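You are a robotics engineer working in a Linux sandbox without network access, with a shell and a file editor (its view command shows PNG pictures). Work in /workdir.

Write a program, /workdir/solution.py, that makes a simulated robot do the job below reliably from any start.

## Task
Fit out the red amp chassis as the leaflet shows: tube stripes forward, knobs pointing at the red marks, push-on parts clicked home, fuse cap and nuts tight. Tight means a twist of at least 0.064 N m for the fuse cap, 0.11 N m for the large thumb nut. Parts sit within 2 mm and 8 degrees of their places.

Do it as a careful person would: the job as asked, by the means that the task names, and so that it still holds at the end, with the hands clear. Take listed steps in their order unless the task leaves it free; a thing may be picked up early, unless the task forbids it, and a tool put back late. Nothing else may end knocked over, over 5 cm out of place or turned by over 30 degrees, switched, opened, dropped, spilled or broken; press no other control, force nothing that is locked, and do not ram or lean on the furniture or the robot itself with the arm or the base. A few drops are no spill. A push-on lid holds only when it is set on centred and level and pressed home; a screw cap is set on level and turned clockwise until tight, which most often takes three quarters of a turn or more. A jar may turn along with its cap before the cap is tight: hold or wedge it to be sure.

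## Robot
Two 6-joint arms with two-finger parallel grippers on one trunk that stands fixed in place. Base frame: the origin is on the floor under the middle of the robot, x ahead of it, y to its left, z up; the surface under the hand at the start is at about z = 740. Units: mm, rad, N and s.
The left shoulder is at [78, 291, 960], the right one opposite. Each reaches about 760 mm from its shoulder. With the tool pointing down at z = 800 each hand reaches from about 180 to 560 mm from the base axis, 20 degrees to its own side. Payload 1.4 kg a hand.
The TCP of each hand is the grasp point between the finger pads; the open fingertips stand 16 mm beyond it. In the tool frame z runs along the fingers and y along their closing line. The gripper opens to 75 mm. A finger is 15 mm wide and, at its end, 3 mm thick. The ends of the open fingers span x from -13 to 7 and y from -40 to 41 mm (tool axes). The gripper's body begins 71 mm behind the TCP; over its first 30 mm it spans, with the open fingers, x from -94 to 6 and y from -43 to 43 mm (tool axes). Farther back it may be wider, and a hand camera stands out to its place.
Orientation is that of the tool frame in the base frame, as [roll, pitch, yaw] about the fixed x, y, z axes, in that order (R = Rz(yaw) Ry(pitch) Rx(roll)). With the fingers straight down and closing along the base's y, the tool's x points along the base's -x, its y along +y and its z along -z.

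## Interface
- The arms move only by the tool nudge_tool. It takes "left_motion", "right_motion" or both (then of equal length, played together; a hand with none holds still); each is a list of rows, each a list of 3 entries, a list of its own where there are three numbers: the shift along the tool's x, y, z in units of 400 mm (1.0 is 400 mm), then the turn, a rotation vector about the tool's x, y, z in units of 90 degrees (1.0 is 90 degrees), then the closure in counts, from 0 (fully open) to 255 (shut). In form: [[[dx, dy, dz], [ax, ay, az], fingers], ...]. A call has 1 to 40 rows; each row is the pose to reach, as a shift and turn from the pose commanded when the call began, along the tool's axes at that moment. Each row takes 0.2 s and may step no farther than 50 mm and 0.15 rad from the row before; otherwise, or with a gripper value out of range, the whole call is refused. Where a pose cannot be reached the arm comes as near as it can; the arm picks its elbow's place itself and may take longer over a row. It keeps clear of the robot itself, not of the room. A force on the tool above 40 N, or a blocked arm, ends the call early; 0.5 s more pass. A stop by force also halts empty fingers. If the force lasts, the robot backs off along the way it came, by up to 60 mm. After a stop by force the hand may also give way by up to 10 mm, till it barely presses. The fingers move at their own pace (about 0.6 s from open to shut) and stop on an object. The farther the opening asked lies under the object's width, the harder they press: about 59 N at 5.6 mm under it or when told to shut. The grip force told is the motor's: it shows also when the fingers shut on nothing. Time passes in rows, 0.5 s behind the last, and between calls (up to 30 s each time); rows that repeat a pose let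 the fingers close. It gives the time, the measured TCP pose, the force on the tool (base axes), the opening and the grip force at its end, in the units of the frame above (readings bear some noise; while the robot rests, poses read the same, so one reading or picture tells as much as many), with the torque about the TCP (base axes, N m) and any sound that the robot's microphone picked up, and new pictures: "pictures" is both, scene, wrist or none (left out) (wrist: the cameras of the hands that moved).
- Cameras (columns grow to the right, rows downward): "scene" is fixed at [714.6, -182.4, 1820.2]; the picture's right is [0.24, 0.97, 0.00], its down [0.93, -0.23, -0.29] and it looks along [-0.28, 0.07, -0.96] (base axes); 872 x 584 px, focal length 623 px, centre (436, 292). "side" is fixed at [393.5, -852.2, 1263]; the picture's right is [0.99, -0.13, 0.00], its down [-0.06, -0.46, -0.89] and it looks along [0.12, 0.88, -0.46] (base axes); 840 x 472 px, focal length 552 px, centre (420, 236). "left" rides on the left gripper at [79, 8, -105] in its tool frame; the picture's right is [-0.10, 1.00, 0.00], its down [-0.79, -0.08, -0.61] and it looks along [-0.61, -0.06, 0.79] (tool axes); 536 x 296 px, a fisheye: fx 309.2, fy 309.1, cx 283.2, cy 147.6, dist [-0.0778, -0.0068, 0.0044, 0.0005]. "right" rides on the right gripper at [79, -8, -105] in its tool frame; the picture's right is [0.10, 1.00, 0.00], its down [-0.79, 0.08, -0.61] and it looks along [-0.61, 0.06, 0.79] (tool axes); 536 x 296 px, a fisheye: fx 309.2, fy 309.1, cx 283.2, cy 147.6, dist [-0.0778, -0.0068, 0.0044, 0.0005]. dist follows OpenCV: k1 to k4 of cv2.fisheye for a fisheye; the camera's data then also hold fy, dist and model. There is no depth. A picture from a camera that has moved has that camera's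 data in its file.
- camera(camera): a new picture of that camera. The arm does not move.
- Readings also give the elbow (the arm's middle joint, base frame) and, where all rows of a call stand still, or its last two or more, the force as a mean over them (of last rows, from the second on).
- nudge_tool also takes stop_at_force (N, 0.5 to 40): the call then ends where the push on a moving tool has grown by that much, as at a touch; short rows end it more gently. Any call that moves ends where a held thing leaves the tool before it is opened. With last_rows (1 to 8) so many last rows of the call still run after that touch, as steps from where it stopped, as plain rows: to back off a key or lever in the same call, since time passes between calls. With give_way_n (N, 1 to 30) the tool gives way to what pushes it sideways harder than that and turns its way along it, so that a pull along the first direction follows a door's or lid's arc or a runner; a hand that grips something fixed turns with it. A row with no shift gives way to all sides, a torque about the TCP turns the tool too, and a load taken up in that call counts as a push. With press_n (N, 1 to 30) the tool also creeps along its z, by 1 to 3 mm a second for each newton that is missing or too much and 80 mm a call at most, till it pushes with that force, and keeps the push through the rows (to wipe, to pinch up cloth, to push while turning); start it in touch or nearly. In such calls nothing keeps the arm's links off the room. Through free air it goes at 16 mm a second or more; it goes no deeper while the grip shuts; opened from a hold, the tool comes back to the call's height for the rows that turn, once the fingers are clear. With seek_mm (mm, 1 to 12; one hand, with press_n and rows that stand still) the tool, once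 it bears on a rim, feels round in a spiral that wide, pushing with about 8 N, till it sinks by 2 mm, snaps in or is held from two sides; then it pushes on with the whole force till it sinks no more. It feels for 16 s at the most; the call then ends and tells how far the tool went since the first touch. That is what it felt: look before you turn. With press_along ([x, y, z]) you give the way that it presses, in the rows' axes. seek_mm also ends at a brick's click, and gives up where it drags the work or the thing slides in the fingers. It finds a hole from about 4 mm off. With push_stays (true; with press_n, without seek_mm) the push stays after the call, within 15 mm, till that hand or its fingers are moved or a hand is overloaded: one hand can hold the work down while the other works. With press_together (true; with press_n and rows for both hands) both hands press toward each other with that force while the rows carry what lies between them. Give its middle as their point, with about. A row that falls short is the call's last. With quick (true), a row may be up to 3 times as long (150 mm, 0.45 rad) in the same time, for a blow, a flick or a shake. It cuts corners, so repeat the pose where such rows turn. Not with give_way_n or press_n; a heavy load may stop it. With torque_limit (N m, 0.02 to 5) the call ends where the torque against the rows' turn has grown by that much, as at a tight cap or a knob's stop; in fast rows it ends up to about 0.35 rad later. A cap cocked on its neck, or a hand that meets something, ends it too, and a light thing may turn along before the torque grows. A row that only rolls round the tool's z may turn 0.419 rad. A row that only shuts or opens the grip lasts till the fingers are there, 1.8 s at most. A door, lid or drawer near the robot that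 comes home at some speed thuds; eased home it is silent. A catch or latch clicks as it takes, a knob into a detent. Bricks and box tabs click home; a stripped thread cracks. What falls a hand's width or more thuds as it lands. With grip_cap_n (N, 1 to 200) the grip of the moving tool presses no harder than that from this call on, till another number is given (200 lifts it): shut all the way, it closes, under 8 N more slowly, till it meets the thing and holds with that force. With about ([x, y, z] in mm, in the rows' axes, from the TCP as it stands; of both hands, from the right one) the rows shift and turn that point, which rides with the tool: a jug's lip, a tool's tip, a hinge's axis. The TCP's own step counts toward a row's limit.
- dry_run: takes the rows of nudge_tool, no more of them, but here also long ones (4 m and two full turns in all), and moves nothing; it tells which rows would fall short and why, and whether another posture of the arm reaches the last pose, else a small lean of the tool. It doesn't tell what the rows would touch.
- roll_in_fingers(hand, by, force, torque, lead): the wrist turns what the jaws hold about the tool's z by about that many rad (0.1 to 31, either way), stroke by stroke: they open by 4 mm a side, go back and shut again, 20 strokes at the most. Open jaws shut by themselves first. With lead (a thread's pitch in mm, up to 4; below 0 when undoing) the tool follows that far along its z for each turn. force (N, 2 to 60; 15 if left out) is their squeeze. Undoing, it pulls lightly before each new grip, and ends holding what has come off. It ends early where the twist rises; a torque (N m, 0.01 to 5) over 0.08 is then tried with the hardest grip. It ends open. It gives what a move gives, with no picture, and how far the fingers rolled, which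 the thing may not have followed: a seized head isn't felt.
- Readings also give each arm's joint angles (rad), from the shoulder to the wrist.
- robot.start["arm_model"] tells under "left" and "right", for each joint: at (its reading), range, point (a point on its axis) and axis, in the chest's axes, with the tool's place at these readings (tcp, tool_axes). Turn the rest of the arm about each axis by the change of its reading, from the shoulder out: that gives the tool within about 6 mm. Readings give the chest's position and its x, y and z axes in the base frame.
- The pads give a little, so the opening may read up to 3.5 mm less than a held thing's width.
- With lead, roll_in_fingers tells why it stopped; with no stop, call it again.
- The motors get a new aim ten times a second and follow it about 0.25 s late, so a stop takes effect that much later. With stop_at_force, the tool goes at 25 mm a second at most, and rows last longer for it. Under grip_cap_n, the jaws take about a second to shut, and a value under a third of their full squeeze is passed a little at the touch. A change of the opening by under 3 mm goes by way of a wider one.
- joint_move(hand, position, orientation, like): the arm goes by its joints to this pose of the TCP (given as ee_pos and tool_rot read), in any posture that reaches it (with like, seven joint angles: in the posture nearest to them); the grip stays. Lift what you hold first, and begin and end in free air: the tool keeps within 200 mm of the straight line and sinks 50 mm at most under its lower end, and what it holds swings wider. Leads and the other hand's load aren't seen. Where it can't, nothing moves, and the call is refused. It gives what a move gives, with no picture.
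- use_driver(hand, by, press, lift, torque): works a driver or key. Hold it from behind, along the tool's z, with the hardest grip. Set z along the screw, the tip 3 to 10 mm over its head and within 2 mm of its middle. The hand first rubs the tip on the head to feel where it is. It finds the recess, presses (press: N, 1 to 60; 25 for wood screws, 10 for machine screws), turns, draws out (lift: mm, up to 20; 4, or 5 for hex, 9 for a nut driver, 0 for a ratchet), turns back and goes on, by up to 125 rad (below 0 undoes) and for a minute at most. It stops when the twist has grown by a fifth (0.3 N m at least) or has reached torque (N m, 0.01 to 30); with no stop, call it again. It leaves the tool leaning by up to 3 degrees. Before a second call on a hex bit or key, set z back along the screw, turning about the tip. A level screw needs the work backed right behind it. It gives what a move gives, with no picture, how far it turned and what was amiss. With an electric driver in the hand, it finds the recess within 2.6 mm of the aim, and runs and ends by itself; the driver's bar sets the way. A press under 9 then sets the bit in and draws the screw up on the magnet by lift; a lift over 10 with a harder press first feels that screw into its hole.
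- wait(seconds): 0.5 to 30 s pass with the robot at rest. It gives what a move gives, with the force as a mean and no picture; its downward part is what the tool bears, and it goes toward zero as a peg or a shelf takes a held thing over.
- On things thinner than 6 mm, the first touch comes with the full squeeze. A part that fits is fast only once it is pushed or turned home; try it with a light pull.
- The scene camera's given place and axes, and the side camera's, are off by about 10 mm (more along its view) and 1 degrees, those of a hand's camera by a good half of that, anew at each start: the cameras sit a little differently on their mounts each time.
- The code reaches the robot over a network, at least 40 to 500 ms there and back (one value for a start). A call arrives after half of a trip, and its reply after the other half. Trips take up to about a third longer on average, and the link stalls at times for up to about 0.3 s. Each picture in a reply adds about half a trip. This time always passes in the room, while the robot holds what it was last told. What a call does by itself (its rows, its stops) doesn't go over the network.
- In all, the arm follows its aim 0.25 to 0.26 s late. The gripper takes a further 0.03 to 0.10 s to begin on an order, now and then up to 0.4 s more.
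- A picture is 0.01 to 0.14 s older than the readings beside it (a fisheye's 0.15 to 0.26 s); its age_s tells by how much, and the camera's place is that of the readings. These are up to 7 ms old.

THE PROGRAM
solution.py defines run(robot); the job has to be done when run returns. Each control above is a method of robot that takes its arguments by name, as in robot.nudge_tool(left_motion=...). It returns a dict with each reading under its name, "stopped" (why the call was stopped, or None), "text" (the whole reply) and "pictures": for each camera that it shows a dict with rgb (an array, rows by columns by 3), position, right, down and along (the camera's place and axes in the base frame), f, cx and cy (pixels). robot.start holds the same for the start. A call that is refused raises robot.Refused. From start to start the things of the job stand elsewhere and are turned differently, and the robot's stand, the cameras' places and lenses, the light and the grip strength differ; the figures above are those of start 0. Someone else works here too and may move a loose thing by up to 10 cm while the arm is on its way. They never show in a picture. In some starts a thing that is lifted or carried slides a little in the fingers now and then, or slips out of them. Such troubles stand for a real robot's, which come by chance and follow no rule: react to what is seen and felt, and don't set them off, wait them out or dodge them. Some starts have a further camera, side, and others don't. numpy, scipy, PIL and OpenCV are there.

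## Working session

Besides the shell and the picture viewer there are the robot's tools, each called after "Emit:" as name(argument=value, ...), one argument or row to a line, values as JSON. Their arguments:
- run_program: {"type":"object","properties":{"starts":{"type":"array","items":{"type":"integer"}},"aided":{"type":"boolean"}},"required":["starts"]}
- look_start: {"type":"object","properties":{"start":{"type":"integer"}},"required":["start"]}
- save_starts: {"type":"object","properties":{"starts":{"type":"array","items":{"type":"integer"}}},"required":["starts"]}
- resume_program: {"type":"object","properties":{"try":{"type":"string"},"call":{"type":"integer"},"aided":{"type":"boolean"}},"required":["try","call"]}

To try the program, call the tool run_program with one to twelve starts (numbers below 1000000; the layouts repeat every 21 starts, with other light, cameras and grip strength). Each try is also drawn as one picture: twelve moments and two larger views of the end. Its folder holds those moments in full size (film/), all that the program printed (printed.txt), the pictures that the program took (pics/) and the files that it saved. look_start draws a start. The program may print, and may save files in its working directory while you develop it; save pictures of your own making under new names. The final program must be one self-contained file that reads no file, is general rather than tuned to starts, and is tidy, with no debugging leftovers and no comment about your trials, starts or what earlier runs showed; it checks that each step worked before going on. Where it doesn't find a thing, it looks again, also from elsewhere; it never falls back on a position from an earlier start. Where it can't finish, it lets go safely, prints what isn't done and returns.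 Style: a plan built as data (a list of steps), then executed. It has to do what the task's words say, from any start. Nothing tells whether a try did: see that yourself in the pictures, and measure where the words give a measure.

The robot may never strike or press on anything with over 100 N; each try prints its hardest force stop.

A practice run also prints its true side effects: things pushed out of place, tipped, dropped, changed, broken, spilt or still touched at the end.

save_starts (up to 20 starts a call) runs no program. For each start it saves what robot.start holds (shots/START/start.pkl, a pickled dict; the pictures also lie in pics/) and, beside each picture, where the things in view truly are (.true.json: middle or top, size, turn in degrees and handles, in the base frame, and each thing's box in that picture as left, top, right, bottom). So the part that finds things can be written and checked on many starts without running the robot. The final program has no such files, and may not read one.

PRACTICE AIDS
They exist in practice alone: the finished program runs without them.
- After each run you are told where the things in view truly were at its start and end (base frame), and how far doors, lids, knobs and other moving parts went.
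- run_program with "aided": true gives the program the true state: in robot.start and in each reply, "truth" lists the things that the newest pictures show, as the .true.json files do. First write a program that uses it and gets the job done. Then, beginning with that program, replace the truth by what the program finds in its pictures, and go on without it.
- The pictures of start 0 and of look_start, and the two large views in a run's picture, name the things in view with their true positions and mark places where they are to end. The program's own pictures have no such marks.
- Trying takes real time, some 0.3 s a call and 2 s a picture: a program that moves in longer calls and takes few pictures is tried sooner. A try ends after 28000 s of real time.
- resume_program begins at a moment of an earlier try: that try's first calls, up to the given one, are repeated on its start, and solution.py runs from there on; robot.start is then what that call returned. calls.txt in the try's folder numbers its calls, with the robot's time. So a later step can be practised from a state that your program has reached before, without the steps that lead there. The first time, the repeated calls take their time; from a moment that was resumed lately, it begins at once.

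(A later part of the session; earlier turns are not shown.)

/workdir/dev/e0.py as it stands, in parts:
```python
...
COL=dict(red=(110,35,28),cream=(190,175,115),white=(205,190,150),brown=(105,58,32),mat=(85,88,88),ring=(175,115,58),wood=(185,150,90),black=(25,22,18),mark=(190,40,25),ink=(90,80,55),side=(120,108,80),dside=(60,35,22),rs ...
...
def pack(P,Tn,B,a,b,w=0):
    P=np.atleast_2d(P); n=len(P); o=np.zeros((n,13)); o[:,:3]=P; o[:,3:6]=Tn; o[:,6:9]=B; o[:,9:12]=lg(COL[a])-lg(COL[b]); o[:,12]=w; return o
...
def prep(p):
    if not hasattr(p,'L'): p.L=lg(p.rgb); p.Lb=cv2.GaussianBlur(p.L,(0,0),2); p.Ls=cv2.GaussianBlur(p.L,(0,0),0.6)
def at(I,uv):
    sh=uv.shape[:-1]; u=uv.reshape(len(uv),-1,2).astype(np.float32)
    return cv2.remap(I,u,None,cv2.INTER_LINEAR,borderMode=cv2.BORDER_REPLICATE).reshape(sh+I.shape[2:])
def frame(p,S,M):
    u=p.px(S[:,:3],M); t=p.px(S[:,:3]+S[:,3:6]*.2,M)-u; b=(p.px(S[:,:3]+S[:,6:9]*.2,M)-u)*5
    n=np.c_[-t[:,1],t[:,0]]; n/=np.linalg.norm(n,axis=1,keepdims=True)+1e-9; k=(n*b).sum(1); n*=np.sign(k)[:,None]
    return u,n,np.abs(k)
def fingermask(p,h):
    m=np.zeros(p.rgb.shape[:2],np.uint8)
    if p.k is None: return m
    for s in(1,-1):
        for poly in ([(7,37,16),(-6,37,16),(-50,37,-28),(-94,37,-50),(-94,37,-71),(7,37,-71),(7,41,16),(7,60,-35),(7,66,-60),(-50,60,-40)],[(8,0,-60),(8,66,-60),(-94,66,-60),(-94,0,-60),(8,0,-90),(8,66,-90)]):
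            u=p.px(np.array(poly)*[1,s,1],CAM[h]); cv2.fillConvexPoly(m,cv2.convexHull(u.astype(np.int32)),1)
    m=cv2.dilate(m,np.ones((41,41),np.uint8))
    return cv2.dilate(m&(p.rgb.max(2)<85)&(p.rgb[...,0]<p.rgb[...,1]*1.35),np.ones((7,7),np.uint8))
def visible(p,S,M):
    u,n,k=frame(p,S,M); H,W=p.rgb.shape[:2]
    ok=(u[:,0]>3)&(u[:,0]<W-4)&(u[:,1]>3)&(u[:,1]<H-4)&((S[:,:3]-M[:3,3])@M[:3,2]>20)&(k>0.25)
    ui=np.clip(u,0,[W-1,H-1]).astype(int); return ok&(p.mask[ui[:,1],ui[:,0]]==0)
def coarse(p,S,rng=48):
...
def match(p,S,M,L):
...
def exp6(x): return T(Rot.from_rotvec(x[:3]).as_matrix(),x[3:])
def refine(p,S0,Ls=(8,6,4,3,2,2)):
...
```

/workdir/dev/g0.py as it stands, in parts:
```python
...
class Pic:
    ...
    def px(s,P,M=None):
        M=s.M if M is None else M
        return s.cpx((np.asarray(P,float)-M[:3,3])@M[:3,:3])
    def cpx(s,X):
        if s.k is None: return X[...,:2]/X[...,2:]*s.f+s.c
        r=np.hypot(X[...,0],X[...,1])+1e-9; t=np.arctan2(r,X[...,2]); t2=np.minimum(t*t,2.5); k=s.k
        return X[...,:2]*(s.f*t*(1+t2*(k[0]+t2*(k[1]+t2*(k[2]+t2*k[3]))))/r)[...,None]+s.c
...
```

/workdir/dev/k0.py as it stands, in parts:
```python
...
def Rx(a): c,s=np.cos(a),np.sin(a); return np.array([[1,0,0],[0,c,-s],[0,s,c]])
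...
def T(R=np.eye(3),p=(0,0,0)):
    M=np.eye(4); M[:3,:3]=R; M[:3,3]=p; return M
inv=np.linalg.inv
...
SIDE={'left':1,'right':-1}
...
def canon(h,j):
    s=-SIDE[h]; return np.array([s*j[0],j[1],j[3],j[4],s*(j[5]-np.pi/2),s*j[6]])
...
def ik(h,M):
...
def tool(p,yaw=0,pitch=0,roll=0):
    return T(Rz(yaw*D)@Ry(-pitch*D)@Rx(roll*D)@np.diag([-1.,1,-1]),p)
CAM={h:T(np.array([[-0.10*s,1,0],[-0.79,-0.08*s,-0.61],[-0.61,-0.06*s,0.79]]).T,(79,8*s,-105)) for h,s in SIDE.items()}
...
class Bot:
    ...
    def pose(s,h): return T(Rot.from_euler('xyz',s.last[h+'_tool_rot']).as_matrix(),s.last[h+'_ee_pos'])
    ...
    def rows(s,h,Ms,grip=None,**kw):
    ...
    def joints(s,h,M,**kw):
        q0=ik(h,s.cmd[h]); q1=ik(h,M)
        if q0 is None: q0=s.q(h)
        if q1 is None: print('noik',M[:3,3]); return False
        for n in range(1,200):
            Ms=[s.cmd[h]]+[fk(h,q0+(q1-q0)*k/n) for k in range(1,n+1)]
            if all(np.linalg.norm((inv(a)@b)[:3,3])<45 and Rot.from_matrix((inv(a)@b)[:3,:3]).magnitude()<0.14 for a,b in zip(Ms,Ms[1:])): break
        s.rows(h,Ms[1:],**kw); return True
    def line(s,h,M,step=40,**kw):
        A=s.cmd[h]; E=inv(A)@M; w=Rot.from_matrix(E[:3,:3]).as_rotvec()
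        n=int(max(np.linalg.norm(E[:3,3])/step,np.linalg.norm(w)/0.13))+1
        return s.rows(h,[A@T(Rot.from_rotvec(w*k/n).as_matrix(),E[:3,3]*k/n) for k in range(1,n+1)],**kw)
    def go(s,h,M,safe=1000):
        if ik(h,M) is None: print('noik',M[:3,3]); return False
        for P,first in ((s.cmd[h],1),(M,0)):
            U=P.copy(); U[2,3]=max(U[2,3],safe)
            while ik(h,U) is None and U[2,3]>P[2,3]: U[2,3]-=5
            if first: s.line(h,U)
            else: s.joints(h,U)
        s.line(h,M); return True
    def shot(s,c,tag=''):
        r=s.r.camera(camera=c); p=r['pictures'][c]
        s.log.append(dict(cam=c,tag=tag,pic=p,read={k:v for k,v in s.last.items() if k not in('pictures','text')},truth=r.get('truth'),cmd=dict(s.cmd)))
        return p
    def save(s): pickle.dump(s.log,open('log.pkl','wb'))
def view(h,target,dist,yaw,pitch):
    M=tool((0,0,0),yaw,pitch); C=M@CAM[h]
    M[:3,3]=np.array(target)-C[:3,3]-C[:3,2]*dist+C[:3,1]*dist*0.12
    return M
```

View /workdir/v/a.png

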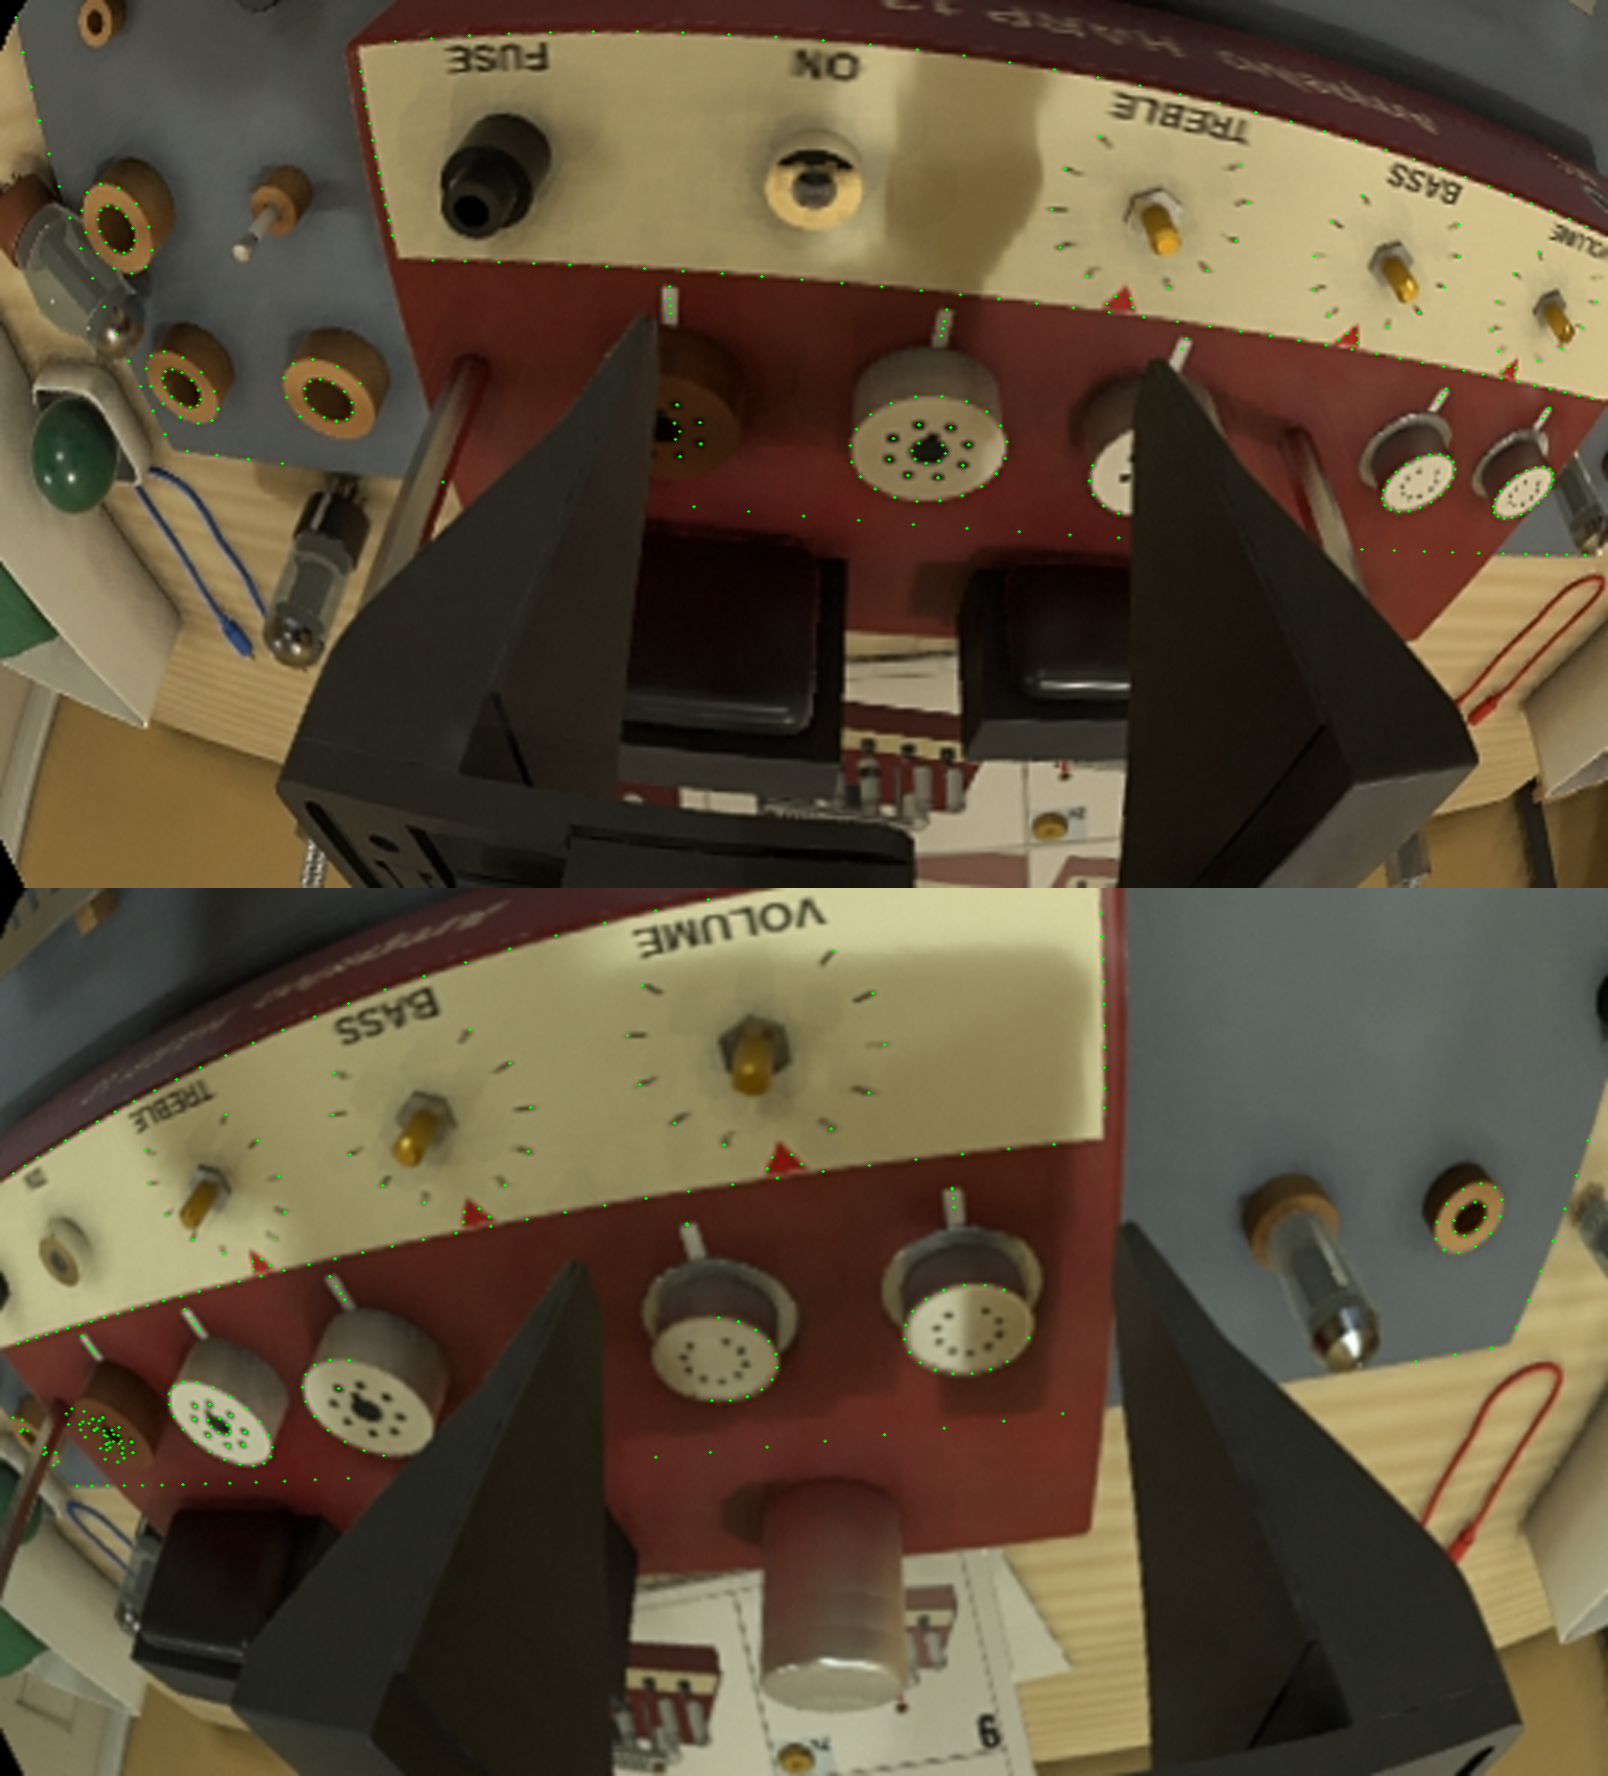

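```bash
cd /workdir/dev
python3 - <<'E'
from e0 import *
np.set_printoptions(suppress=True,precision=4,linewidth=150)
for h in SIDE:
    A=[]
    for s in range(40):
        st=pickle.load(open(f'../shots/{s}/start.pkl','rb')); p=Pic(st['pictures'][h]); M=T(Rot.from_euler('xyz',st[h+'_tool_rot']).as_matrix(),st[h+'_ee_pos']); A.append(inv(M)@p.M)
    A=np.array(A); print(h,A.mean(0)[:3],A.std(0)[:3,3])
L=pickle.load(open('../runs/004_start0/log.pkl','rb'))
im=[np.percentile([l['pic']['rgb'] for l in L[:30] if l['cam']==h],70,axis=0) for h in SIDE]
im=[(255*(i/255)**.6).astype(np.uint8) for i in im]
o=[]
for h,i in zip(SIDE,im):
    p=Pic(L[0]['pic']); i=cv2.resize(i[80:,60:520,::-1],None,fx=3,fy=3,interpolation=cv2.INTER_CUBIC)
    for s in(1,-1):
        for q in[(7,37.5,16),(-5,37.5,16),(7,37.5,0),(7,37.5,-20),(7,37.5,-40),(7,37.5,-55)]:
            u=(p.px(np.array(q)*[1,s,1],CAM[h])-[60,80]+.5)*3-.5; cv2.circle(i,tuple(u.astype(int)),3,(0,255,0),-1)
    o.append(i)
cv2.imwrite('../v/a.png',np.vstack(o))
E
```

```text
left [[  -0.0975   -0.787    -0.6092   79.2107]
 [   0.9952   -0.0771   -0.0597    7.7537]
 [  -0.       -0.6121    0.7908 -105.3443]] [0.2136 0.1764 0.1428]
right [[   0.0975   -0.7871   -0.6091   79.2463]
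 [   0.9952    0.0772    0.0596   -7.7228]
 [   0.0001   -0.612     0.7908 -105.0592]] [0.292  0.2302 0.1801]
```

View /workdir/v/a.png

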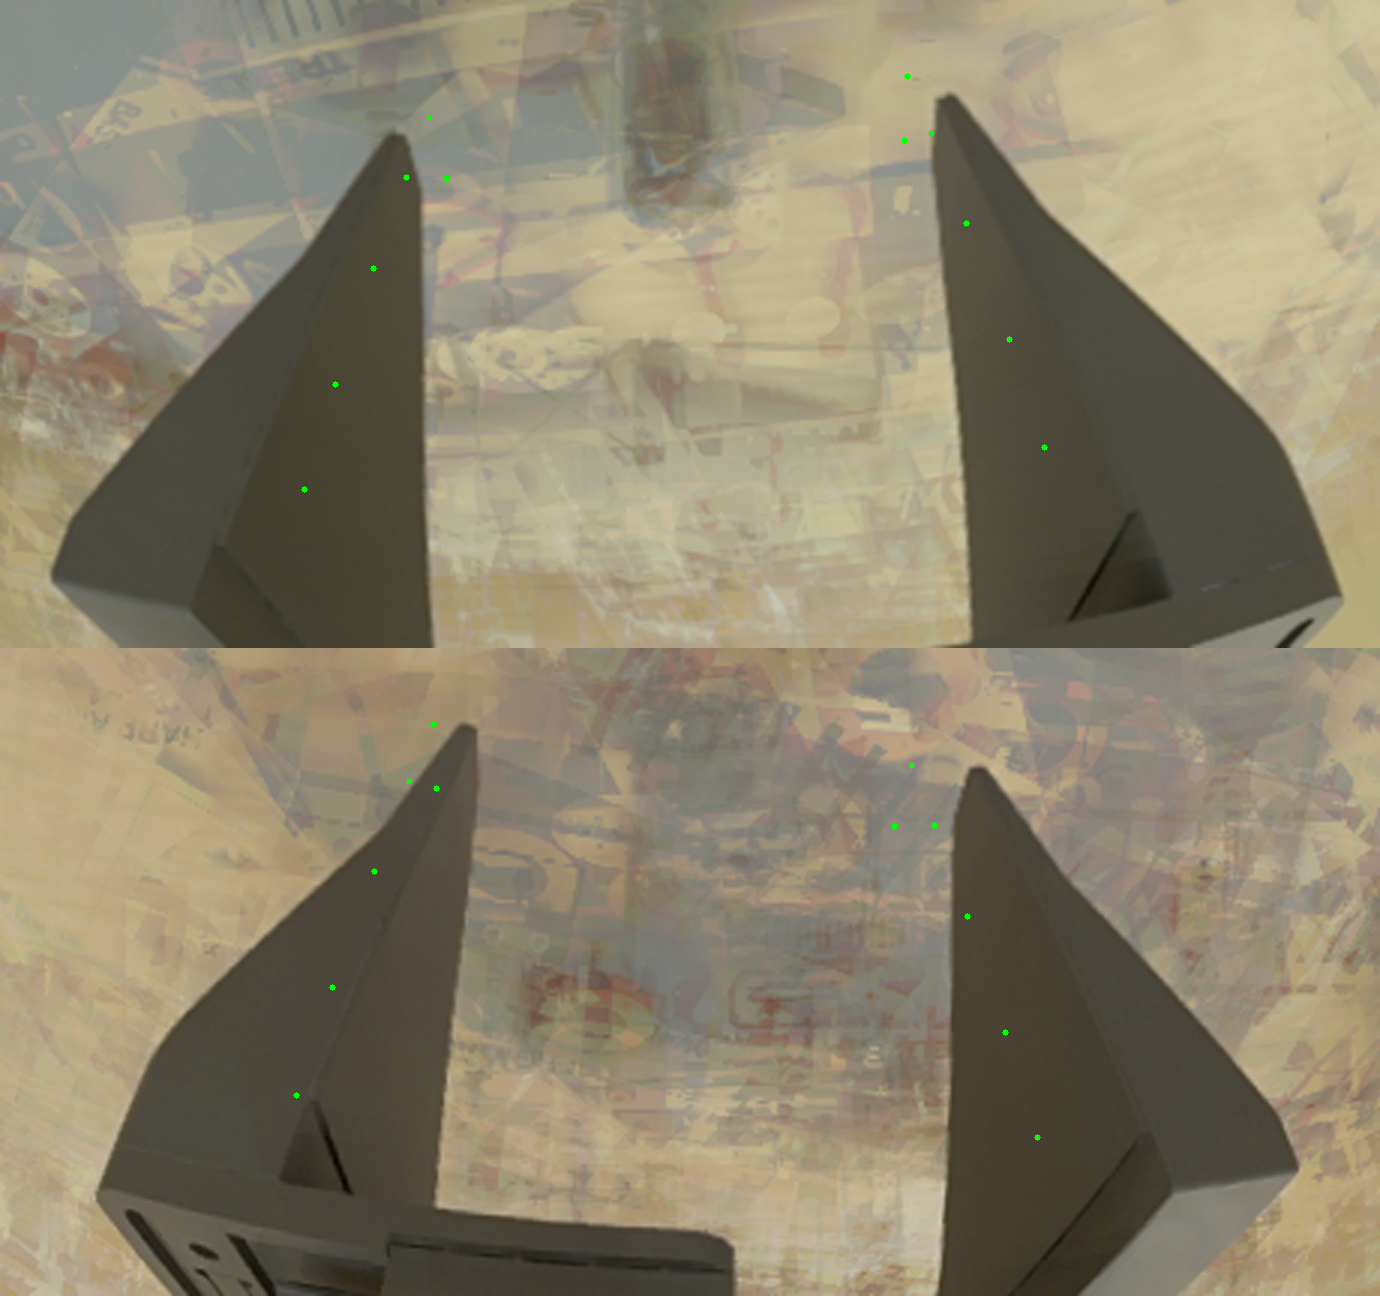

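```bash
cd /workdir/dev; cat > ba3.py <<'E'
import os; os.environ['OPENBLAS_NUM_THREADS']='1'
from e0 import *
from scipy.optimize import least_squares
np.set_printoptions(suppress=True,precision=2,linewidth=150)
CAM={h:T(np.array([[-0.0975*s,-0.787,-0.6092],[0.9952,-0.0771*s,-0.0597*s],[0,-0.6121,0.7908]]),(79.2,7.74*s,-105.2)) for h,s in SIDE.items()}
for h in CAM: u,_,v=np.linalg.svd(CAM[h][:3,:3]); CAM[h][:3,:3]=u@v
COL['fing']=(45,42,32); COL['bg']=(150,130,90)
L=pickle.load(open('../runs/004_start0/log.pkl','rb')); p=Pic(L[0]['pic'])
G=dict(xf=6.5,t0=2.5,t1=8.,z1=-8.,t2=22.,z2=-42.,t3=23.,z3=-58.,x4=-5.,x5=-50.,hw=0.)
def pts(G,s,hw=37.5):
    g=type('g',(),G); hw+=g.hw
    return np.array([(g.xf,hw+g.t3,g.z3),(g.xf,hw+g.t2,g.z2),(g.xf,hw+g.t1,g.z1),(g.xf,hw+g.t0,16),(g.xf,hw,16),(g.x4,hw,16),(g.x5,hw,-28)])*[1,s,1]
obs={'left':[[(52,575),(72,520),(298,262),(390,133),(404,135),(420,188),(433,640)],[(1342,597),(1280,440),(1045,210),(952,95),(938,98),(932,158),(972,640)]],
'right':[[(97,1193),(158,1048),(380,832),(462,724),(475,728),(479,783),(436,1200)],[(1298,1168),(1277,1113),(1063,877),(985,768),(971,770),(955,823),(941,1290)]]}
K=list(G)
def f(x):
    g=dict(zip(K,x)); r=[]
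    for i,h in enumerate(SIDE):
        M=CAM[h]@exp6(x[len(K)+6*i:][:6])
        for s,o in zip((-1,1),obs[h]):
            o=(np.array(o)-[0,648*i]+.5)/3-.5+[60,80]; u=p.px(pts(g,s),M); r+=list((u-o)[:6].ravel()); t=u[6]-u[5]; r.append((t[0]*(o[6]-u[5])[1]-t[1]*(o[6]-u[5])[0])/np.linalg.norm(t))
        r+=list(x[len(K)+6*i:][:6]/np.r_[[.008]*3,[3]*3])
    return np.r_[r,(g['xf']-6.5)*10,g['hw']*10]
s=least_squares(f,np.r_[list(G.values()),np.zeros(12)],x_scale='jac',loss='soft_l1'); G=dict(zip(K,s.x)); print({k:round(float(v),1) for k,v in G.items()},s.x[len(K):],s.fun)
def model(G,hw=37.5):
    S=[]
    for s in(1,-1):
        P=pts(G,s,hw)
        for a,b,B,n in[(0,1,(0,-s,0),4),(1,2,(0,-s,0),10),(2,3,(0,-s,0),8),(5,6,(1,0,0),14),(4,5,(0,s,0),3)]:
            t=(np.arange(n)+.7)/(n+.4); S.append(pack(P[a]+t[:,None]*(P[b]-P[a]),(P[b]-P[a])/np.linalg.norm(P[b]-P[a]),B,'fing','bg'))
        S.append(pack([P[3]*.5+P[4]*.5]*3,(0,1,0),(0,0,-1),'fing','bg'))
    return np.vstack(S)
def fit(p,h,hw=37.5):
    prep(p); p.mask=np.zeros(p.rgb.shape[:2],np.uint8); S=model(G,hw); g=np.arange(-12,12.1,1.5); t=np.array(np.meshgrid(g,g,g[::2])).reshape(3,-1).T
    u,n,k=frame(p,S,CAM[h]); U=p.cpx(((S[:,:3]-CAM[h][:3,3])@CAM[h][:3,:3])[None]-t[:,None])
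    sc=np.clip((at(p.Lb,U-3*n)-at(p.Lb,U+3*n)).mean(-1),-.2,.5).sum(1); p.M0=CAM[h].copy(); p.M=CAM[h]@T(p=t[sc.argmax()])
    for Lx in(6,4,3,2,2): step(p,S,Lx)
PR=np.diag(1/np.r_[[.008]*3,[4.]*3]**2)*.3**2
def step(p,S,Lx):
    q,n,w=match(p,S,p.M,Lx); w*=visible(p,S,p.M)
    for _ in range(3):
        f=lambda X,M:((p.px(X,M)-q)*n).sum(1); r=f(S[:,:3],p.M); J=np.array([(f(S[:,:3],p.M@exp6(e*1e-4))-r)/1e-4 for e in np.eye(6)]).T; W=w/(1+(r/(Lx*.25))**2)
        E=inv(p.M0)@p.M; x0=np.r_[Rot.from_matrix(E[:3,:3]).as_rotvec(),E[:3,3]]; A=inv(J.T@(J*W[:,None])+PR); p.M=p.M@exp6(-A@(J.T@(W*r)+PR@x0))
    p.x0=x0; p.q=((w>0)&(abs(r)<1)).mean(); return f,r,J,W,A,x0
P=[]
for s in range(40):
    st=pickle.load(open(f'../shots/{s}/start.pkl','rb'))
    for h in SIDE: p=Pic(st['pictures'][h]); fit(p,h); P.append(p)
print(np.array([p.q for p in P]))
P=[p for p in P if p.q>.55]
for it in range(8):
    H=np.eye(len(K))*.01; b=np.zeros(len(K)); S=model(G); Ms=[model({**G,k:G[k]+.01}) for k in K]
    for p in P:
        f,r,J,W,A,x0=step(p,S,2); r=f(S[:,:3],p.M); Jg=np.array([(f(m[:,:3],p.M)-r)/.01 for m in Ms]).T; B=Jg.T@(J*W[:,None]); H+=Jg.T@(Jg*W[:,None])-B@A@B.T; b+=Jg.T@(W*r)-B@A@(J.T@(W*r)+PR@x0)
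    for k,d in zip(K,np.linalg.solve(H,b)): G[k]-=d
print({k:round(float(v),2) for k,v in G.items()}); X=np.array([p.x0 for p in P]); X[:,:3]/=D; print(len(P),X.mean(0),X.std(0),np.mean([p.q for p in P]))
for k in(29,32):
    p=Pic(L[k]['pic']); fit(p,'left',L[k]['read']['left_opening']/2); print(L[k]['read']['left_opening'],p.x0,p.q)
E
python3 ba3.py
```

```text
{'xf': 6.5, 't0': 2.2, 't1': 7.5, 'z1': -10.6, 't2': 23.4, 'z2': -50.0, 't3': 23.1, 'z3': -67.1, 'x4': -3.6, 'x5': -38.4, 'hw': 0.0} [ 0.   -0.   -0.01  0.53 -3.86 15.63  0.   -0.01  0.   -7.49 -0.75  6.28] [-2.36 20.1   5.77 -4.82  0.83 -0.6  -0.2   1.11 -0.2  -0.02  0.11  1.2  -0.22 -1.04 -1.75  1.94  3.33  0.17  0.27 -0.1  -0.13 -0.44 -0.89 -0.
 -0.82 -0.27  0.15 -0.32 -1.11  0.18 -1.29  5.21  1.41 -1.67 -1.48  1.21  0.26 -0.74 -0.32  0.26  0.19 -0.78 -0.68  0.01  1.    2.25 17.01 -5.31
 -3.42  1.16  1.76 -0.74  0.88 -0.31 -0.28 -0.52 -0.31  0.31  0.03 -0.68  0.11 -2.5  -0.25  2.09  0.01  0.23]
[0.77 0.82 0.8  0.83 0.83 0.71 0.62 0.79 0.8  0.82 0.88 0.86 0.81 0.85 0.77 0.85 0.9  0.92 0.79 0.9  0.79 0.88 0.87 0.88 0.79 0.85 0.81 0.82 0.77
 0.81 0.81 0.86 0.87 0.88 0.9  0.87 0.86 0.9  0.93 0.88 0.77 0.81 0.76 0.87 0.82 0.77 0.74 0.73 0.8  0.81 0.88 0.83 0.93 0.86 0.8  0.75 0.76 0.86
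 0.8  0.81 0.79 0.87 0.76 0.88 0.82 0.89 0.86 0.88 0.64 0.79 0.76 0.81 0.79 0.82 0.67 0.88 0.79 0.81 0.85 0.73]
{'xf': 6.02, 't0': 2.55, 't1': 7.28, 'z1': -11.0, 't2': 23.2, 'z2': -49.43, 't3': 23.24, 'z3': -70.66, 'x4': -6.87, 'x5': -37.99, 'hw': 0.33}
80 [ 0.19  0.14  0.09  0.19 -0.39  0.43] [0.31 0.43 0.35 4.   3.52 5.91] 0.8514880952380952
74.9 [ 0.01 -0.01 -0.01  0.87 -2.21 14.76] 0.8095238095238095
0.5 [ 0.01 -0.01 -0.01  1.16 -3.1  -7.84] 0.39285714285714285
```

```bash
cd /workdir; cat > solution.py <<'E'
import sys; sys.path.insert(0,'/workdir/dev')
from k0 import *
def run(robot):
    b=Bot(robot); rng=np.random.default_rng(1); c=[t for t in robot.start['truth'] if t['name']=='amp chassis'][0]['centre']
    b.fine=[]
    for h in ('right','left'):
        s=SIDE[h]; o='left' if h=='right' else 'right'
        b.go(o,tool((250,-s*420,1000)))
        n=0
        while n<22:
            t=(c[0]+rng.uniform(-80,0),c[1]+s*rng.uniform(-20,170),807)
            M=view(h,t,rng.uniform(230,330),-s*rng.uniform(-40,100),rng.uniform(-15,30))
            M=M@T(Rx(rng.uniform(-.3,.3)))
            if M[2,3]<975 or ik(h,M) is None or M[0,3]<200 or M[1,3]*s<-100: continue
            b.joints(h,M); b.shot(h,'a'); n+=1
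            if n%4==0:
                for d in ([0,0,-4],[0,0,4],[4,0,0],[0,4,0]):
                    M=T(p=d)@M; b.line(h,M); b.shot(h,'d')
        b.joints(h,tool((400,s*200,1000),0,20))
        M=b.cmd[h]
        for ax in range(3):
            for sg in [1]*6+[-1]*6:
                M=M.copy(); M[ax,3]+=sg*1.0; b.rows(h,[M]); b.fine.append((h,M,b.pose(h),b.last[h+'_ft_force']))
        for k in range(3): b.last=robot.wait(seconds=1); b.fine.append((h,M,b.pose(h),b.last[h+'_ft_force']))
    b.save(); pickle.dump(b.fine,open('fine.pkl','wb'))
E
```

```text
(no output)
```

Emit:
run_program(
  starts=[0,4,6],
  aided=true,
)

```text
start 0: the program ran to its end; ended at 241 s after 254 calls; force stops 0; side effects: none; picture: runs/005_start0/film.png
truly, at the start (base frame, mm): amp chassis middle [510.0, -5.0, 841.0], turned -90.0 degrees; ceramic fuse middle [485.0, -240.0, 765.0], turned -90.0 degrees; tube guard middle [343.0, -5.0, 766.0], turned -90.0 degrees; small preamp tube middle [540.0, 230.0, 780.0], turned -90.0 degrees; tube shield middle [373.0, 413.0, 773.0], turned -136.0 degrees; small preamp tube middle [557.0, 378.0, 768.0], turned 174.0 degrees; tube shield middle [321.0, 141.0, 782.0], turned -153.0 degrees; black power tube middle [640.0, -160.0, 755.0], turned 5.0 degrees; black power tube middle [642.0, -270.0, 783.0], turned -94.0 degrees; brown rectifier tube middle [496.0, -358.0, 766.0], turned 144.0 degrees; pointer knob middle [301.0, 226.0, 759.0], turned -169.0 degrees; pointer knob middle [372.0, 313.0, 759.0], turned 98.0 degrees; pointer knob middle [466.0, 348.0, 759.0], turned -97.0 degrees; green pilot jewel middle [328.0, -357.0, 758.0], turned 44.0 degrees; fuse cap middle [407.0, -220.0, 760.0],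 turned 52.0 degrees; large thumb nut middle [290.0, -221.0, 745.0], turned 106.0 degrees
truly, at the end (base frame, mm): amp chassis middle [510.0, -5.0, 841.0], turned -90.0 degrees; ceramic fuse middle [485.0, -240.0, 765.0], turned -90.0 degrees; tube guard middle [343.0, -5.0, 766.0], turned -90.0 degrees; small preamp tube middle [540.0, 230.0, 780.0], turned -90.0 degrees; tube shield middle [373.0, 413.0, 773.0], turned -136.0 degrees; small preamp tube middle [557.0, 378.0, 768.0], turned 174.0 degrees; tube shield middle [321.0, 141.0, 782.0], turned -153.0 degrees; black power tube middle [640.0, -160.0, 755.0], turned 5.0 degrees; black power tube middle [642.0, -270.0, 783.0], turned -94.0 degrees; brown rectifier tube middle [496.0, -358.0, 766.0], turned 144.0 degrees; pointer knob middle [301.0, 226.0, 759.0], turned -169.0 degrees; pointer knob middle [372.0, 313.0, 759.0], turned 98.0 degrees; pointer knob middle [466.0, 348.0, 759.0], turned -97.0 degrees; green pilot jewel middle [328.0, -357.0, 758.0], turned 44.0 degrees; fuse cap middle [407.0, -220.0, 760.0], turned 52.0 degrees; large thumb nut middle [290.0, -221.0, 745.0], turned 106.0 degrees

start 4: the program ran to its end; ended at 207 s after 254 calls; force stops 0; side effects: none; picture: runs/005_start4/film.png
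truly, at the start (base frame, mm): amp chassis middle [410.0, 45.0, 841.0], turned -90.0 degrees; ceramic fuse middle [385.0, -190.0, 765.0], turned -90.0 degrees; tube guard middle [243.0, 45.0, 766.0], turned -90.0 degrees; small preamp tube middle [446.0, 308.0, 777.0], turned -178.0 degrees; tube shield middle [447.0, 448.0, 773.0], turned 92.0 degrees; small preamp tube middle [456.0, 389.0, 777.0], turned -156.0 degrees; tube shield middle [317.0, 446.0, 773.0], turned -153.0 degrees; black power tube middle [460.0, -190.0, 794.0], turned -90.0 degrees; black power tube middle [460.0, -265.0, 794.0], turned -90.0 degrees; brown rectifier tube middle [396.0, -310.0, 766.0], turned 125.0 degrees; pointer knob middle [217.0, 275.0, 759.0], turned -125.0 degrees; pointer knob middle [320.0, 335.0, 759.0], turned -126.0 degrees; pointer knob middle [236.0, 352.0, 759.0], turned 127.0 degrees; green pilot jewel middle [548.0, -157.0, 749.0], turned -13.0 degrees; fuse cap middle [331.0, -246.0, 760.0], turned -84.0 degrees; large thumb nut middle [210.0, -101.0, 754.0], turned 149.0 degrees
truly, at the end (base frame, mm): amp chassis middle [410.0, 45.0, 841.0], turned -90.0 degrees; ceramic fuse middle [385.0, -190.0, 765.0], turned -90.0 degrees; tube guard middle [243.0, 45.0, 766.0], turned -90.0 degrees; small preamp tube middle [446.0, 308.0, 777.0], turned -178.0 degrees; tube shield middle [447.0, 448.0, 773.0], turned 92.0 degrees; small preamp tube middle [456.0, 389.0, 777.0], turned -156.0 degrees; tube shield middle [317.0, 446.0, 773.0], turned -153.0 degrees; black power tube middle [460.0, -190.0, 794.0], turned -90.0 degrees; black power tube middle [460.0, -265.0, 794.0], turned -90.0 degrees; brown rectifier tube middle [396.0, -310.0, 766.0], turned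 125.0 degrees; pointer knob middle [217.0, 275.0, 759.0], turned -125.0 degrees; pointer knob middle [320.0, 335.0, 759.0], turned -126.0 degrees; pointer knob middle [236.0, 352.0, 759.0], turned 127.0 degrees; green pilot jewel middle [548.0, -157.0, 749.0], turned -13.0 degrees; fuse cap middle [331.0, -246.0, 760.0], turned -84.0 degrees; large thumb nut middle [210.0, -101.0, 754.0], turned 149.0 degrees

start 6: the program ran to its end; ended at 257 s after 254 calls; force stops 0; side effects: none; picture: runs/005_start6/film.png
truly, at the start (base frame, mm): amp chassis middle [460.0, -55.0, 841.0], turned -90.0 degrees; ceramic fuse middle [435.0, -290.0, 765.0], turned -90.0 degrees; tube guard middle [293.0, -55.0, 766.0], turned -90.0 degrees; small preamp tube middle [485.0, 218.0, 777.0], turned 10.0 degrees; tube shield middle [540.0, 213.0, 782.0], turned -27.0 degrees; small preamp tube middle [485.0, 347.0, 768.0], turned 113.0 degrees; tube shield middle [431.0, 349.0, 773.0], turned 16.0 degrees; black power tube middle [544.0, -282.0, 792.0], turned -25.0 degrees; black power tube middle [562.0, -338.0, 792.0], turned -6.0 degrees; brown rectifier tube middle [415.0, -404.0, 767.0], turned -102.0 degrees; pointer knob middle [350.0, 168.0, 759.0], turned -111.0 degrees; pointer knob middle [295.0, 208.0, 759.0], turned 154.0 degrees; pointer knob middle [317.0, 350.0, 750.0], turned 31.0 degrees; green pilot jewel middle [287.0, -350.0, 758.0], turned -54.0 degrees; fuse cap middle [391.0, -263.0, 760.0], turned -117.0 degrees; large thumb nut middle [265.0, -244.0, 754.0], turned 37.0 degrees
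truly, at the end (base frame, mm): amp chassis middle [460.0, -55.0, 841.0], turned -90.0 degrees; ceramic fuse middle [435.0, -290.0, 765.0], turned -90.0 degrees; tube guard middle [293.0, -55.0, 766.0], turned -90.0 degrees; small preamp tube middle [485.0, 218.0, 777.0], turned 10.0 degrees; tube shield middle [540.0, 213.0, 782.0], turned -27.0 degrees; small preamp tube middle [485.0, 347.0, 768.0], turned 113.0 degrees; tube shield middle [431.0, 349.0, 773.0], turned 16.0 degrees; black power tube middle [544.0, -282.0, 792.0], turned -25.0 degrees; black power tube middle [562.0, -338.0, 792.0], turned -6.0 degrees; brown rectifier tube middle [415.0, -404.0, 767.0], turned -102.0 degrees; pointer knob middle [350.0, 168.0, 759.0], turned -111.0 degrees; pointer knob middle [295.0, 208.0, 759.0], turned 154.0 degrees; pointer knob middle [317.0, 350.0, 750.0], turned 31.0 degrees; green pilot jewel middle [287.0, -350.0, 758.0], turned -54.0 degrees; fuse cap middle [391.0, -263.0, 760.0], turned -117.0 degrees; large thumb nut middle [265.0, -244.0, 754.0], turned 37.0 degrees
```

```bash
cd /workdir; for s in 0 4 6; do stat -c '%y %n' runs/005_start$s/{solution.py,log.pkl,film}; done; cd dev; cat > m0.py <<'E'
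import os; os.environ['OPENBLAS_NUM_THREADS']='1'
from e0 import *
import ba2
np.set_printoptions(suppress=True,precision=2,linewidth=170)
GEO={**ba2.G,**{'zt':807.6,'px0':-94,'px1':-41.5,'py':165.2,'sx':-9.9,'o1':8,'o2':-46,'o3':-103,'zo':822.2,'ro':16.8,'n1':138,'n2':90,'zn':819.2,'rn':11.85,'zr':767,'rr':18.9,'ri':10,'kx':-68,'k1':110,'k2':50,'k3':-10,'ta':26.8,'tr':20,'tw':4.2,'tl':7.4,'mo1':-37.2,'mn1':-34.3,'rh':8.73,'rk':3.6,'rx':49.8,'ry1':-234.7,'ry2':-309.4,'rx3':-25,'qz':761,'qr':13.8,'qi':6.7}}
CAM.update({h:T(np.array([[-0.0975*s,-0.787,-0.6092],[0.9952,-0.0771*s,-0.0597*s],[0,-0.6121,0.7908]]),(79.2,7.74*s,-105.2)) for h,s in SIDE.items()})
for h in CAM: u,_,v=np.linalg.svd(CAM[h][:3,:3]); CAM[h][:3,:3]=u@v
COL['fing']=(45,42,32); COL['bg']=(150,130,90)
def fmodel(hw=37.5):
    S=[]; hw+=.33
    for s in(1,-1):
        P=np.array([(6,hw+23.2,-49.4),(6,hw+7.3,-11),(6,hw+2.55,16),(6,hw,16),(-6.9,hw,16),(-38,hw,-28)])*[1,s,1]
        for a,b,B,n in[(0,1,(0,-s,0),10),(1,2,(0,-s,0),8),(4,5,(1,0,0),14),(3,4,(0,s,0),3)]:
            t=(np.arange(n)+.7)/(n+.4); S.append(pack(P[a]+t[:,None]*(P[b]-P[a]),(P[b]-P[a])/np.linalg.norm(P[b]-P[a]),B,'fing','bg'))
        S.append(pack([P[3]*.5+P[2]*.5]*3,(0,1,0),(0,0,-1),'fing','bg'))
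    return np.vstack(S)
def log6(E): return np.r_[Rot.from_matrix(E[:3,:3]).as_rotvec(),E[:3,3]]
def mount(pic,h,hw=37.5):
    p=Pic(pic); prep(p); p.mask=np.zeros(p.rgb.shape[:2],np.uint8); S=fmodel(hw); g=np.arange(-14,14.1,1.5); t=np.array(np.meshgrid(g,g,np.arange(-21,22,3))).reshape(3,-1).T
    u,n,k=frame(p,S,CAM[h]); U=p.cpx(((S[:,:3]-CAM[h][:3,3])@CAM[h][:3,:3])[None]-t[:,None])
    sc=np.clip((at(p.Lb,U-3*n)-at(p.Lb,U+3*n)).mean(-1),-.2,.5).sum(1); M=CAM[h]@T(p=t[sc.argmax()]); PR=np.diag(1/np.r_[[.006]*3,[6.]*3]**2)*.3**2
    for Lx in(6,4,3,2,2):
        q,n,w=match(p,S,M,Lx); w*=visible(p,S,M)
        for _ in range(3):
            f=lambda M:((p.px(S[:,:3],M)-q)*n).sum(1); r=f(M); J=np.array([(f(M@exp6(e*1e-4))-r)/1e-4 for e in np.eye(6)]).T; W=w/(1+(r/(Lx*.25))**2)
            M=M@exp6(-inv(J.T@(J*W[:,None])+PR)@(J.T@(W*r)+PR@log6(inv(CAM[h])@M)))
    return M
def rpose(r,h): return T(Rot.from_euler('xyz',r[h+'_tool_rot']).as_matrix(),r[h+'_ee_pos'])
E
cat > an1.py <<'E'
from m0 import *
out={}
for s,c in((0,(510,-5)),(4,(410,45)),(6,(460,-55))):
    L=pickle.load(open(f'../runs/005_start{s}/log.pkl','rb')); S=ba2.model(GEO,c)
    for h in SIDE:
        Lh=[l for l in L if l['cam']==h]; C=mount({**Lh[0]['pic'],'rgb':np.percentile([l['pic']['rgb'] for l in Lh[::3]],75,axis=0).astype(np.uint8)},h); R=[]
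        for l in Lh:
            p=Pic(l['pic']); Mr=p.M0@inv(CAM[h]); p.M0=Mr@C; p.M=p.M0.copy(); p.mask=fingermask(p,h); coarse(p,S); r=refine(p,S)
            R.append(dict(Mr=Mr,Mt=p.M@inv(C),r=r,cmd=l['cmd'][h],tag=l['tag'],q=canon(h,l['read'][h+'_joint angles']),Ml=rpose(l['read'],h)))
        out[s,h]=(C,R); print(s,h,log6(inv(CAM[h])@C),[x['r'][1] for x in R])
pickle.dump(out,open('/tmp/an1.pkl','wb'))
E
python3 an1.py; python3 - <<'E'
from m0 import *
F=pickle.load(open('../runs/005_start0/fine.pkl','rb'))
for h,M,P,f in F[:39]: print((M[:3,3]-F[0][1][:3,3]),(P[:3,3]-F[0][1][:3,3]).round(1),(log6(inv(M)@P)[:3]/D).round(1),f)
E
```

```text
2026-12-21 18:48:56.387367360 +0000 runs/005_start0/solution.py
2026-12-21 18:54:11.463198534 +0000 runs/005_start0/log.pkl
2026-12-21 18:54:29.663198534 +0000 runs/005_start0/film
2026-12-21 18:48:55.221343766 +0000 runs/005_start4/solution.py
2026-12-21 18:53:36.619198534 +0000 runs/005_start4/log.pkl
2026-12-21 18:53:50.551198534 +0000 runs/005_start4/film
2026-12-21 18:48:55.362622700 +0000 runs/005_start6/solution.py
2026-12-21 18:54:17.287198534 +0000 runs/005_start6/log.pkl
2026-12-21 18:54:34.355198534 +0000 runs/005_start6/film
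0 left [ 0.01 -0.   -0.01  0.83 -2.23 14.7 ] [217, 363, 212, 306, 310, 303, 310, 308, 323, 273, 230, 306, 302, 310, 298, 301, 201, 264, 275, 342, 344, 338, 324, 333, 253, 327, 358, 341, 330, 337, 348, 335, 261, 314, 280, 170, 181, 173, 177, 185, 330, 367]
0 right [ 0.   -0.01  0.   -7.04  0.66  5.12] [332, 219, 302, 263, 270, 265, 249, 245, 274, 296, 256, 333, 334, 333, 329, 320, 334, 323, 328, 286, 285, 284, 289, 287, 320, 336, 271, 352, 356, 362, 355, 367, 279, 302, 326, 245, 240, 245, 246, 258, 268, 255]
4 left [ 0.01  0.01 -0.01 -7.21 -5.41 -2.96] [249, 299, 336, 275, 277, 277, 271, 268, 321, 343, 294, 346, 343, 339, 338, 336, 326, 223, 308, 228, 235, 234, 237, 223, 268, 352, 164, 160, 183, 164, 155, 158, 305, 197, 230, 345, 354, 342, 363, 368, 274, 333]
4 right [0.   0.01 0.   6.31 1.19 7.92] [255, 306, 213, 331, 316, 320, 321, 318, 289, 237, 280, 271, 272, 274, 275, 267, 277, 209, 320, 302, 303, 306, 290, 283, 326, 307, 349, 316, 309, 307, 309, 314, 161, 274, 270, 339, 337, 340, 335, 329, 306, 344]
6 left [-0.   -0.01 -0.    4.34  4.83 -9.4 ] [307, 282, 284, 358, 359, 366, 360, 364, 323, 391, 377, 262, 252, 260, 265, 248, 282, 366, 263, 245, 250, 244, 249, 246, 213, 311, 233, 228, 226, 222, 218, 224, 379, 230, 310, 225, 218, 220, 221, 217, 366, 261]
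6 right [ 0.01  0.01  0.01 -0.42 -1.75 -7.91] [214, 334, 199, 308, 313, 305, 307, 303, 332, 276, 273, 303, 288, 290, 299, 295, 263, 246, 226, 245, 239, 245, 237, 236, 188, 295, 317, 342, 341, 337, 346, 348, 375, 334, 335, 167, 187, 192, 181, 181, 296, 329]
[0. 0. 0.] [-0.3 -0.4 -0.8] [ 0.2  0.3 -0.3] [0.5, 1.3, 0.3]
[1. 0. 0.] [-0.1 -0.8 -0.9] [ 0.3  0.3 -0.2] [-0.3, 0.4, -0.6]
[2. 0. 0.] [ 0.5 -0.6 -0. ] [ 0.1  0.2 -0.2] [-0.3, -0.3, -0.5]
[3. 0. 0.] [ 1.5 -0.1 -0. ] [ 0.1  0.1 -0.2] [0.8, 1.5, 1.0]
[4. 0. 0.] [2.7 0.1 0.3] [ 0.1  0.  -0.2] [-1.1, -1.6, -2.0]
[5. 0. 0.] [ 2.8 -0.1  0.3] [ 0.1  0.  -0.2] [-1.2, 0.1, -1.8]
[4. 0. 0.] [ 2.8 -0.1  0.4] [ 0.2  0.  -0.1] [-0.3, -0.3, -0.6]
[3. 0. 0.] [2.8 0.  0.4] [ 0.1  0.  -0.2] [-0.5, -0.2, -0.4]
[2. 0. 0.] [2.7 0.3 0.4] [ 0.1  0.  -0.2] [-0.2, -0.2, -0.1]
[1. 0. 0.] [2.7 0.  0.4] [ 0.2  0.  -0.1] [1.3, 0.6, -0.2]
[0. 0. 0.] [ 1.6  0.6 -0.4] [ 0.1  0.2 -0.2] [1.5, 1.6, 2.2]
[-1.  0.  0.] [ 0.2 -0.2 -1.1] [ 0.2  0.3 -0.2] [1.4, 0.6, 0.4]
[-1.  1.  0.] [-0.3  0.9 -1.1] [ 0.1  0.3 -0.2] [1.5, -0.6, 0.5]
[-1.  2.  0.] [-0.2  0.9 -1.1] [ 0.2  0.3 -0.1] [0.5, -0.2, 0.4]
[-1.  3.  0.] [-0.3  1.2 -1.1] [0.2 0.3 0. ] [1.3, 0.1, 1.1]
[-1.  4.  0.] [-0.5  2.5 -1.2] [ 0.1  0.3 -0.1] [1.2, -0.4, 0.6]
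[-1.  5.  0.] [-0.8  3.7 -1.1] [ 0.1  0.3 -0.1] [0.0, -0.5, -0.3]
[-1.  6.  0.] [-1.3  5.3 -1.2] [-0.1  0.3 -0.1] [0.5, 0.1, -1.0]
[-1.  5.  0.] [-1.6  4.9 -1.2] [-0.1  0.4 -0.1] [-1.3, -0.4, -0.9]
[-1.  4.  0.] [-1.2  4.2 -0.8] [-0.   0.4  0. ] [-0.6, 0.3, -0.7]
[-1.  3.  0.] [-1.1  3.9 -0.8] [-0.   0.3  0. ] [0.8, 0.6, 0.2]
[-1.  2.  0.] [-1.   3.1 -0.7] [0.1 0.3 0. ] [0.6, 1.1, 0.9]
[-1.  1.  0.] [-1.   1.8 -0.5] [0.1 0.3 0. ] [2.5, 1.4, 0.9]
[-1.  0.  0.] [-0.8  0.1 -0.8] [ 0.2  0.4 -0. ] [2.7, 1.0, 1.2]
[-1.  0.  1.] [-0.9  0.2  0.3] [ 0.2  0.2 -0. ] [0.9, 0.9, 1.6]
[-1.  0.  2.] [-1.3  0.1  0.2] [0.2 0.3 0. ] [0.6, 0.4, -0.2]
[-1.  0.  3.] [-1.7  0.   0.6] [0.2 0.4 0. ] [-0.9, -0.4, -1.6]
[-1.  0.  4.] [-2.1  0.   0.6] [ 0.1  0.5 -0. ] [-1.1, 0.2, -1.5]
[-1.  0.  5.] [-2.1  0.2  1.7] [ 0.1  0.5 -0. ] [0.0, -0.3, -0.7]
[-1.  0.  6.] [-1.4  0.1  3.5] [0.2 0.3 0. ] [0.1, 0.6, -1.0]
[-1.  0.  5.] [-1.3  0.1  3.6] [0.2 0.3 0. ] [-0.5, -0.1, 0.1]
[-1.  0.  4.] [-1.4  0.2  3.6] [0.2 0.3 0. ] [-0.2, 0.3, -0.3]
[-1.  0.  3.] [-1.2  0.3  3.6] [0.2 0.2 0. ] [0.6, 0.1, 0.3]
[-1.  0.  2.] [-1.4 -0.2  2.4] [ 0.2  0.3 -0. ] [2.2, 1.2, 1.5]
[-1.  0.  1.] [-1.3 -0.2  2.3] [ 0.2  0.3 -0. ] [0.0, 0.1, -0.6]
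[-1.  0.  0.] [-0.7  0.2  2.3] [0.1 0.2 0. ] [0.9, -1.0, 1.1]
[-1.  0.  0.] [-0.7  0.2  2.3] [0.1 0.2 0. ] [1.4, 0.9, 0.0]
[-1.  0.  0.] [-1.   0.2  1.9] [0.2 0.2 0. ] [1.2, 0.6, 0.2]
[-1.  0.  0.] [-1.   0.2  1.9] [0.2 0.2 0. ] [0.6, 1.7, 1.4]
```

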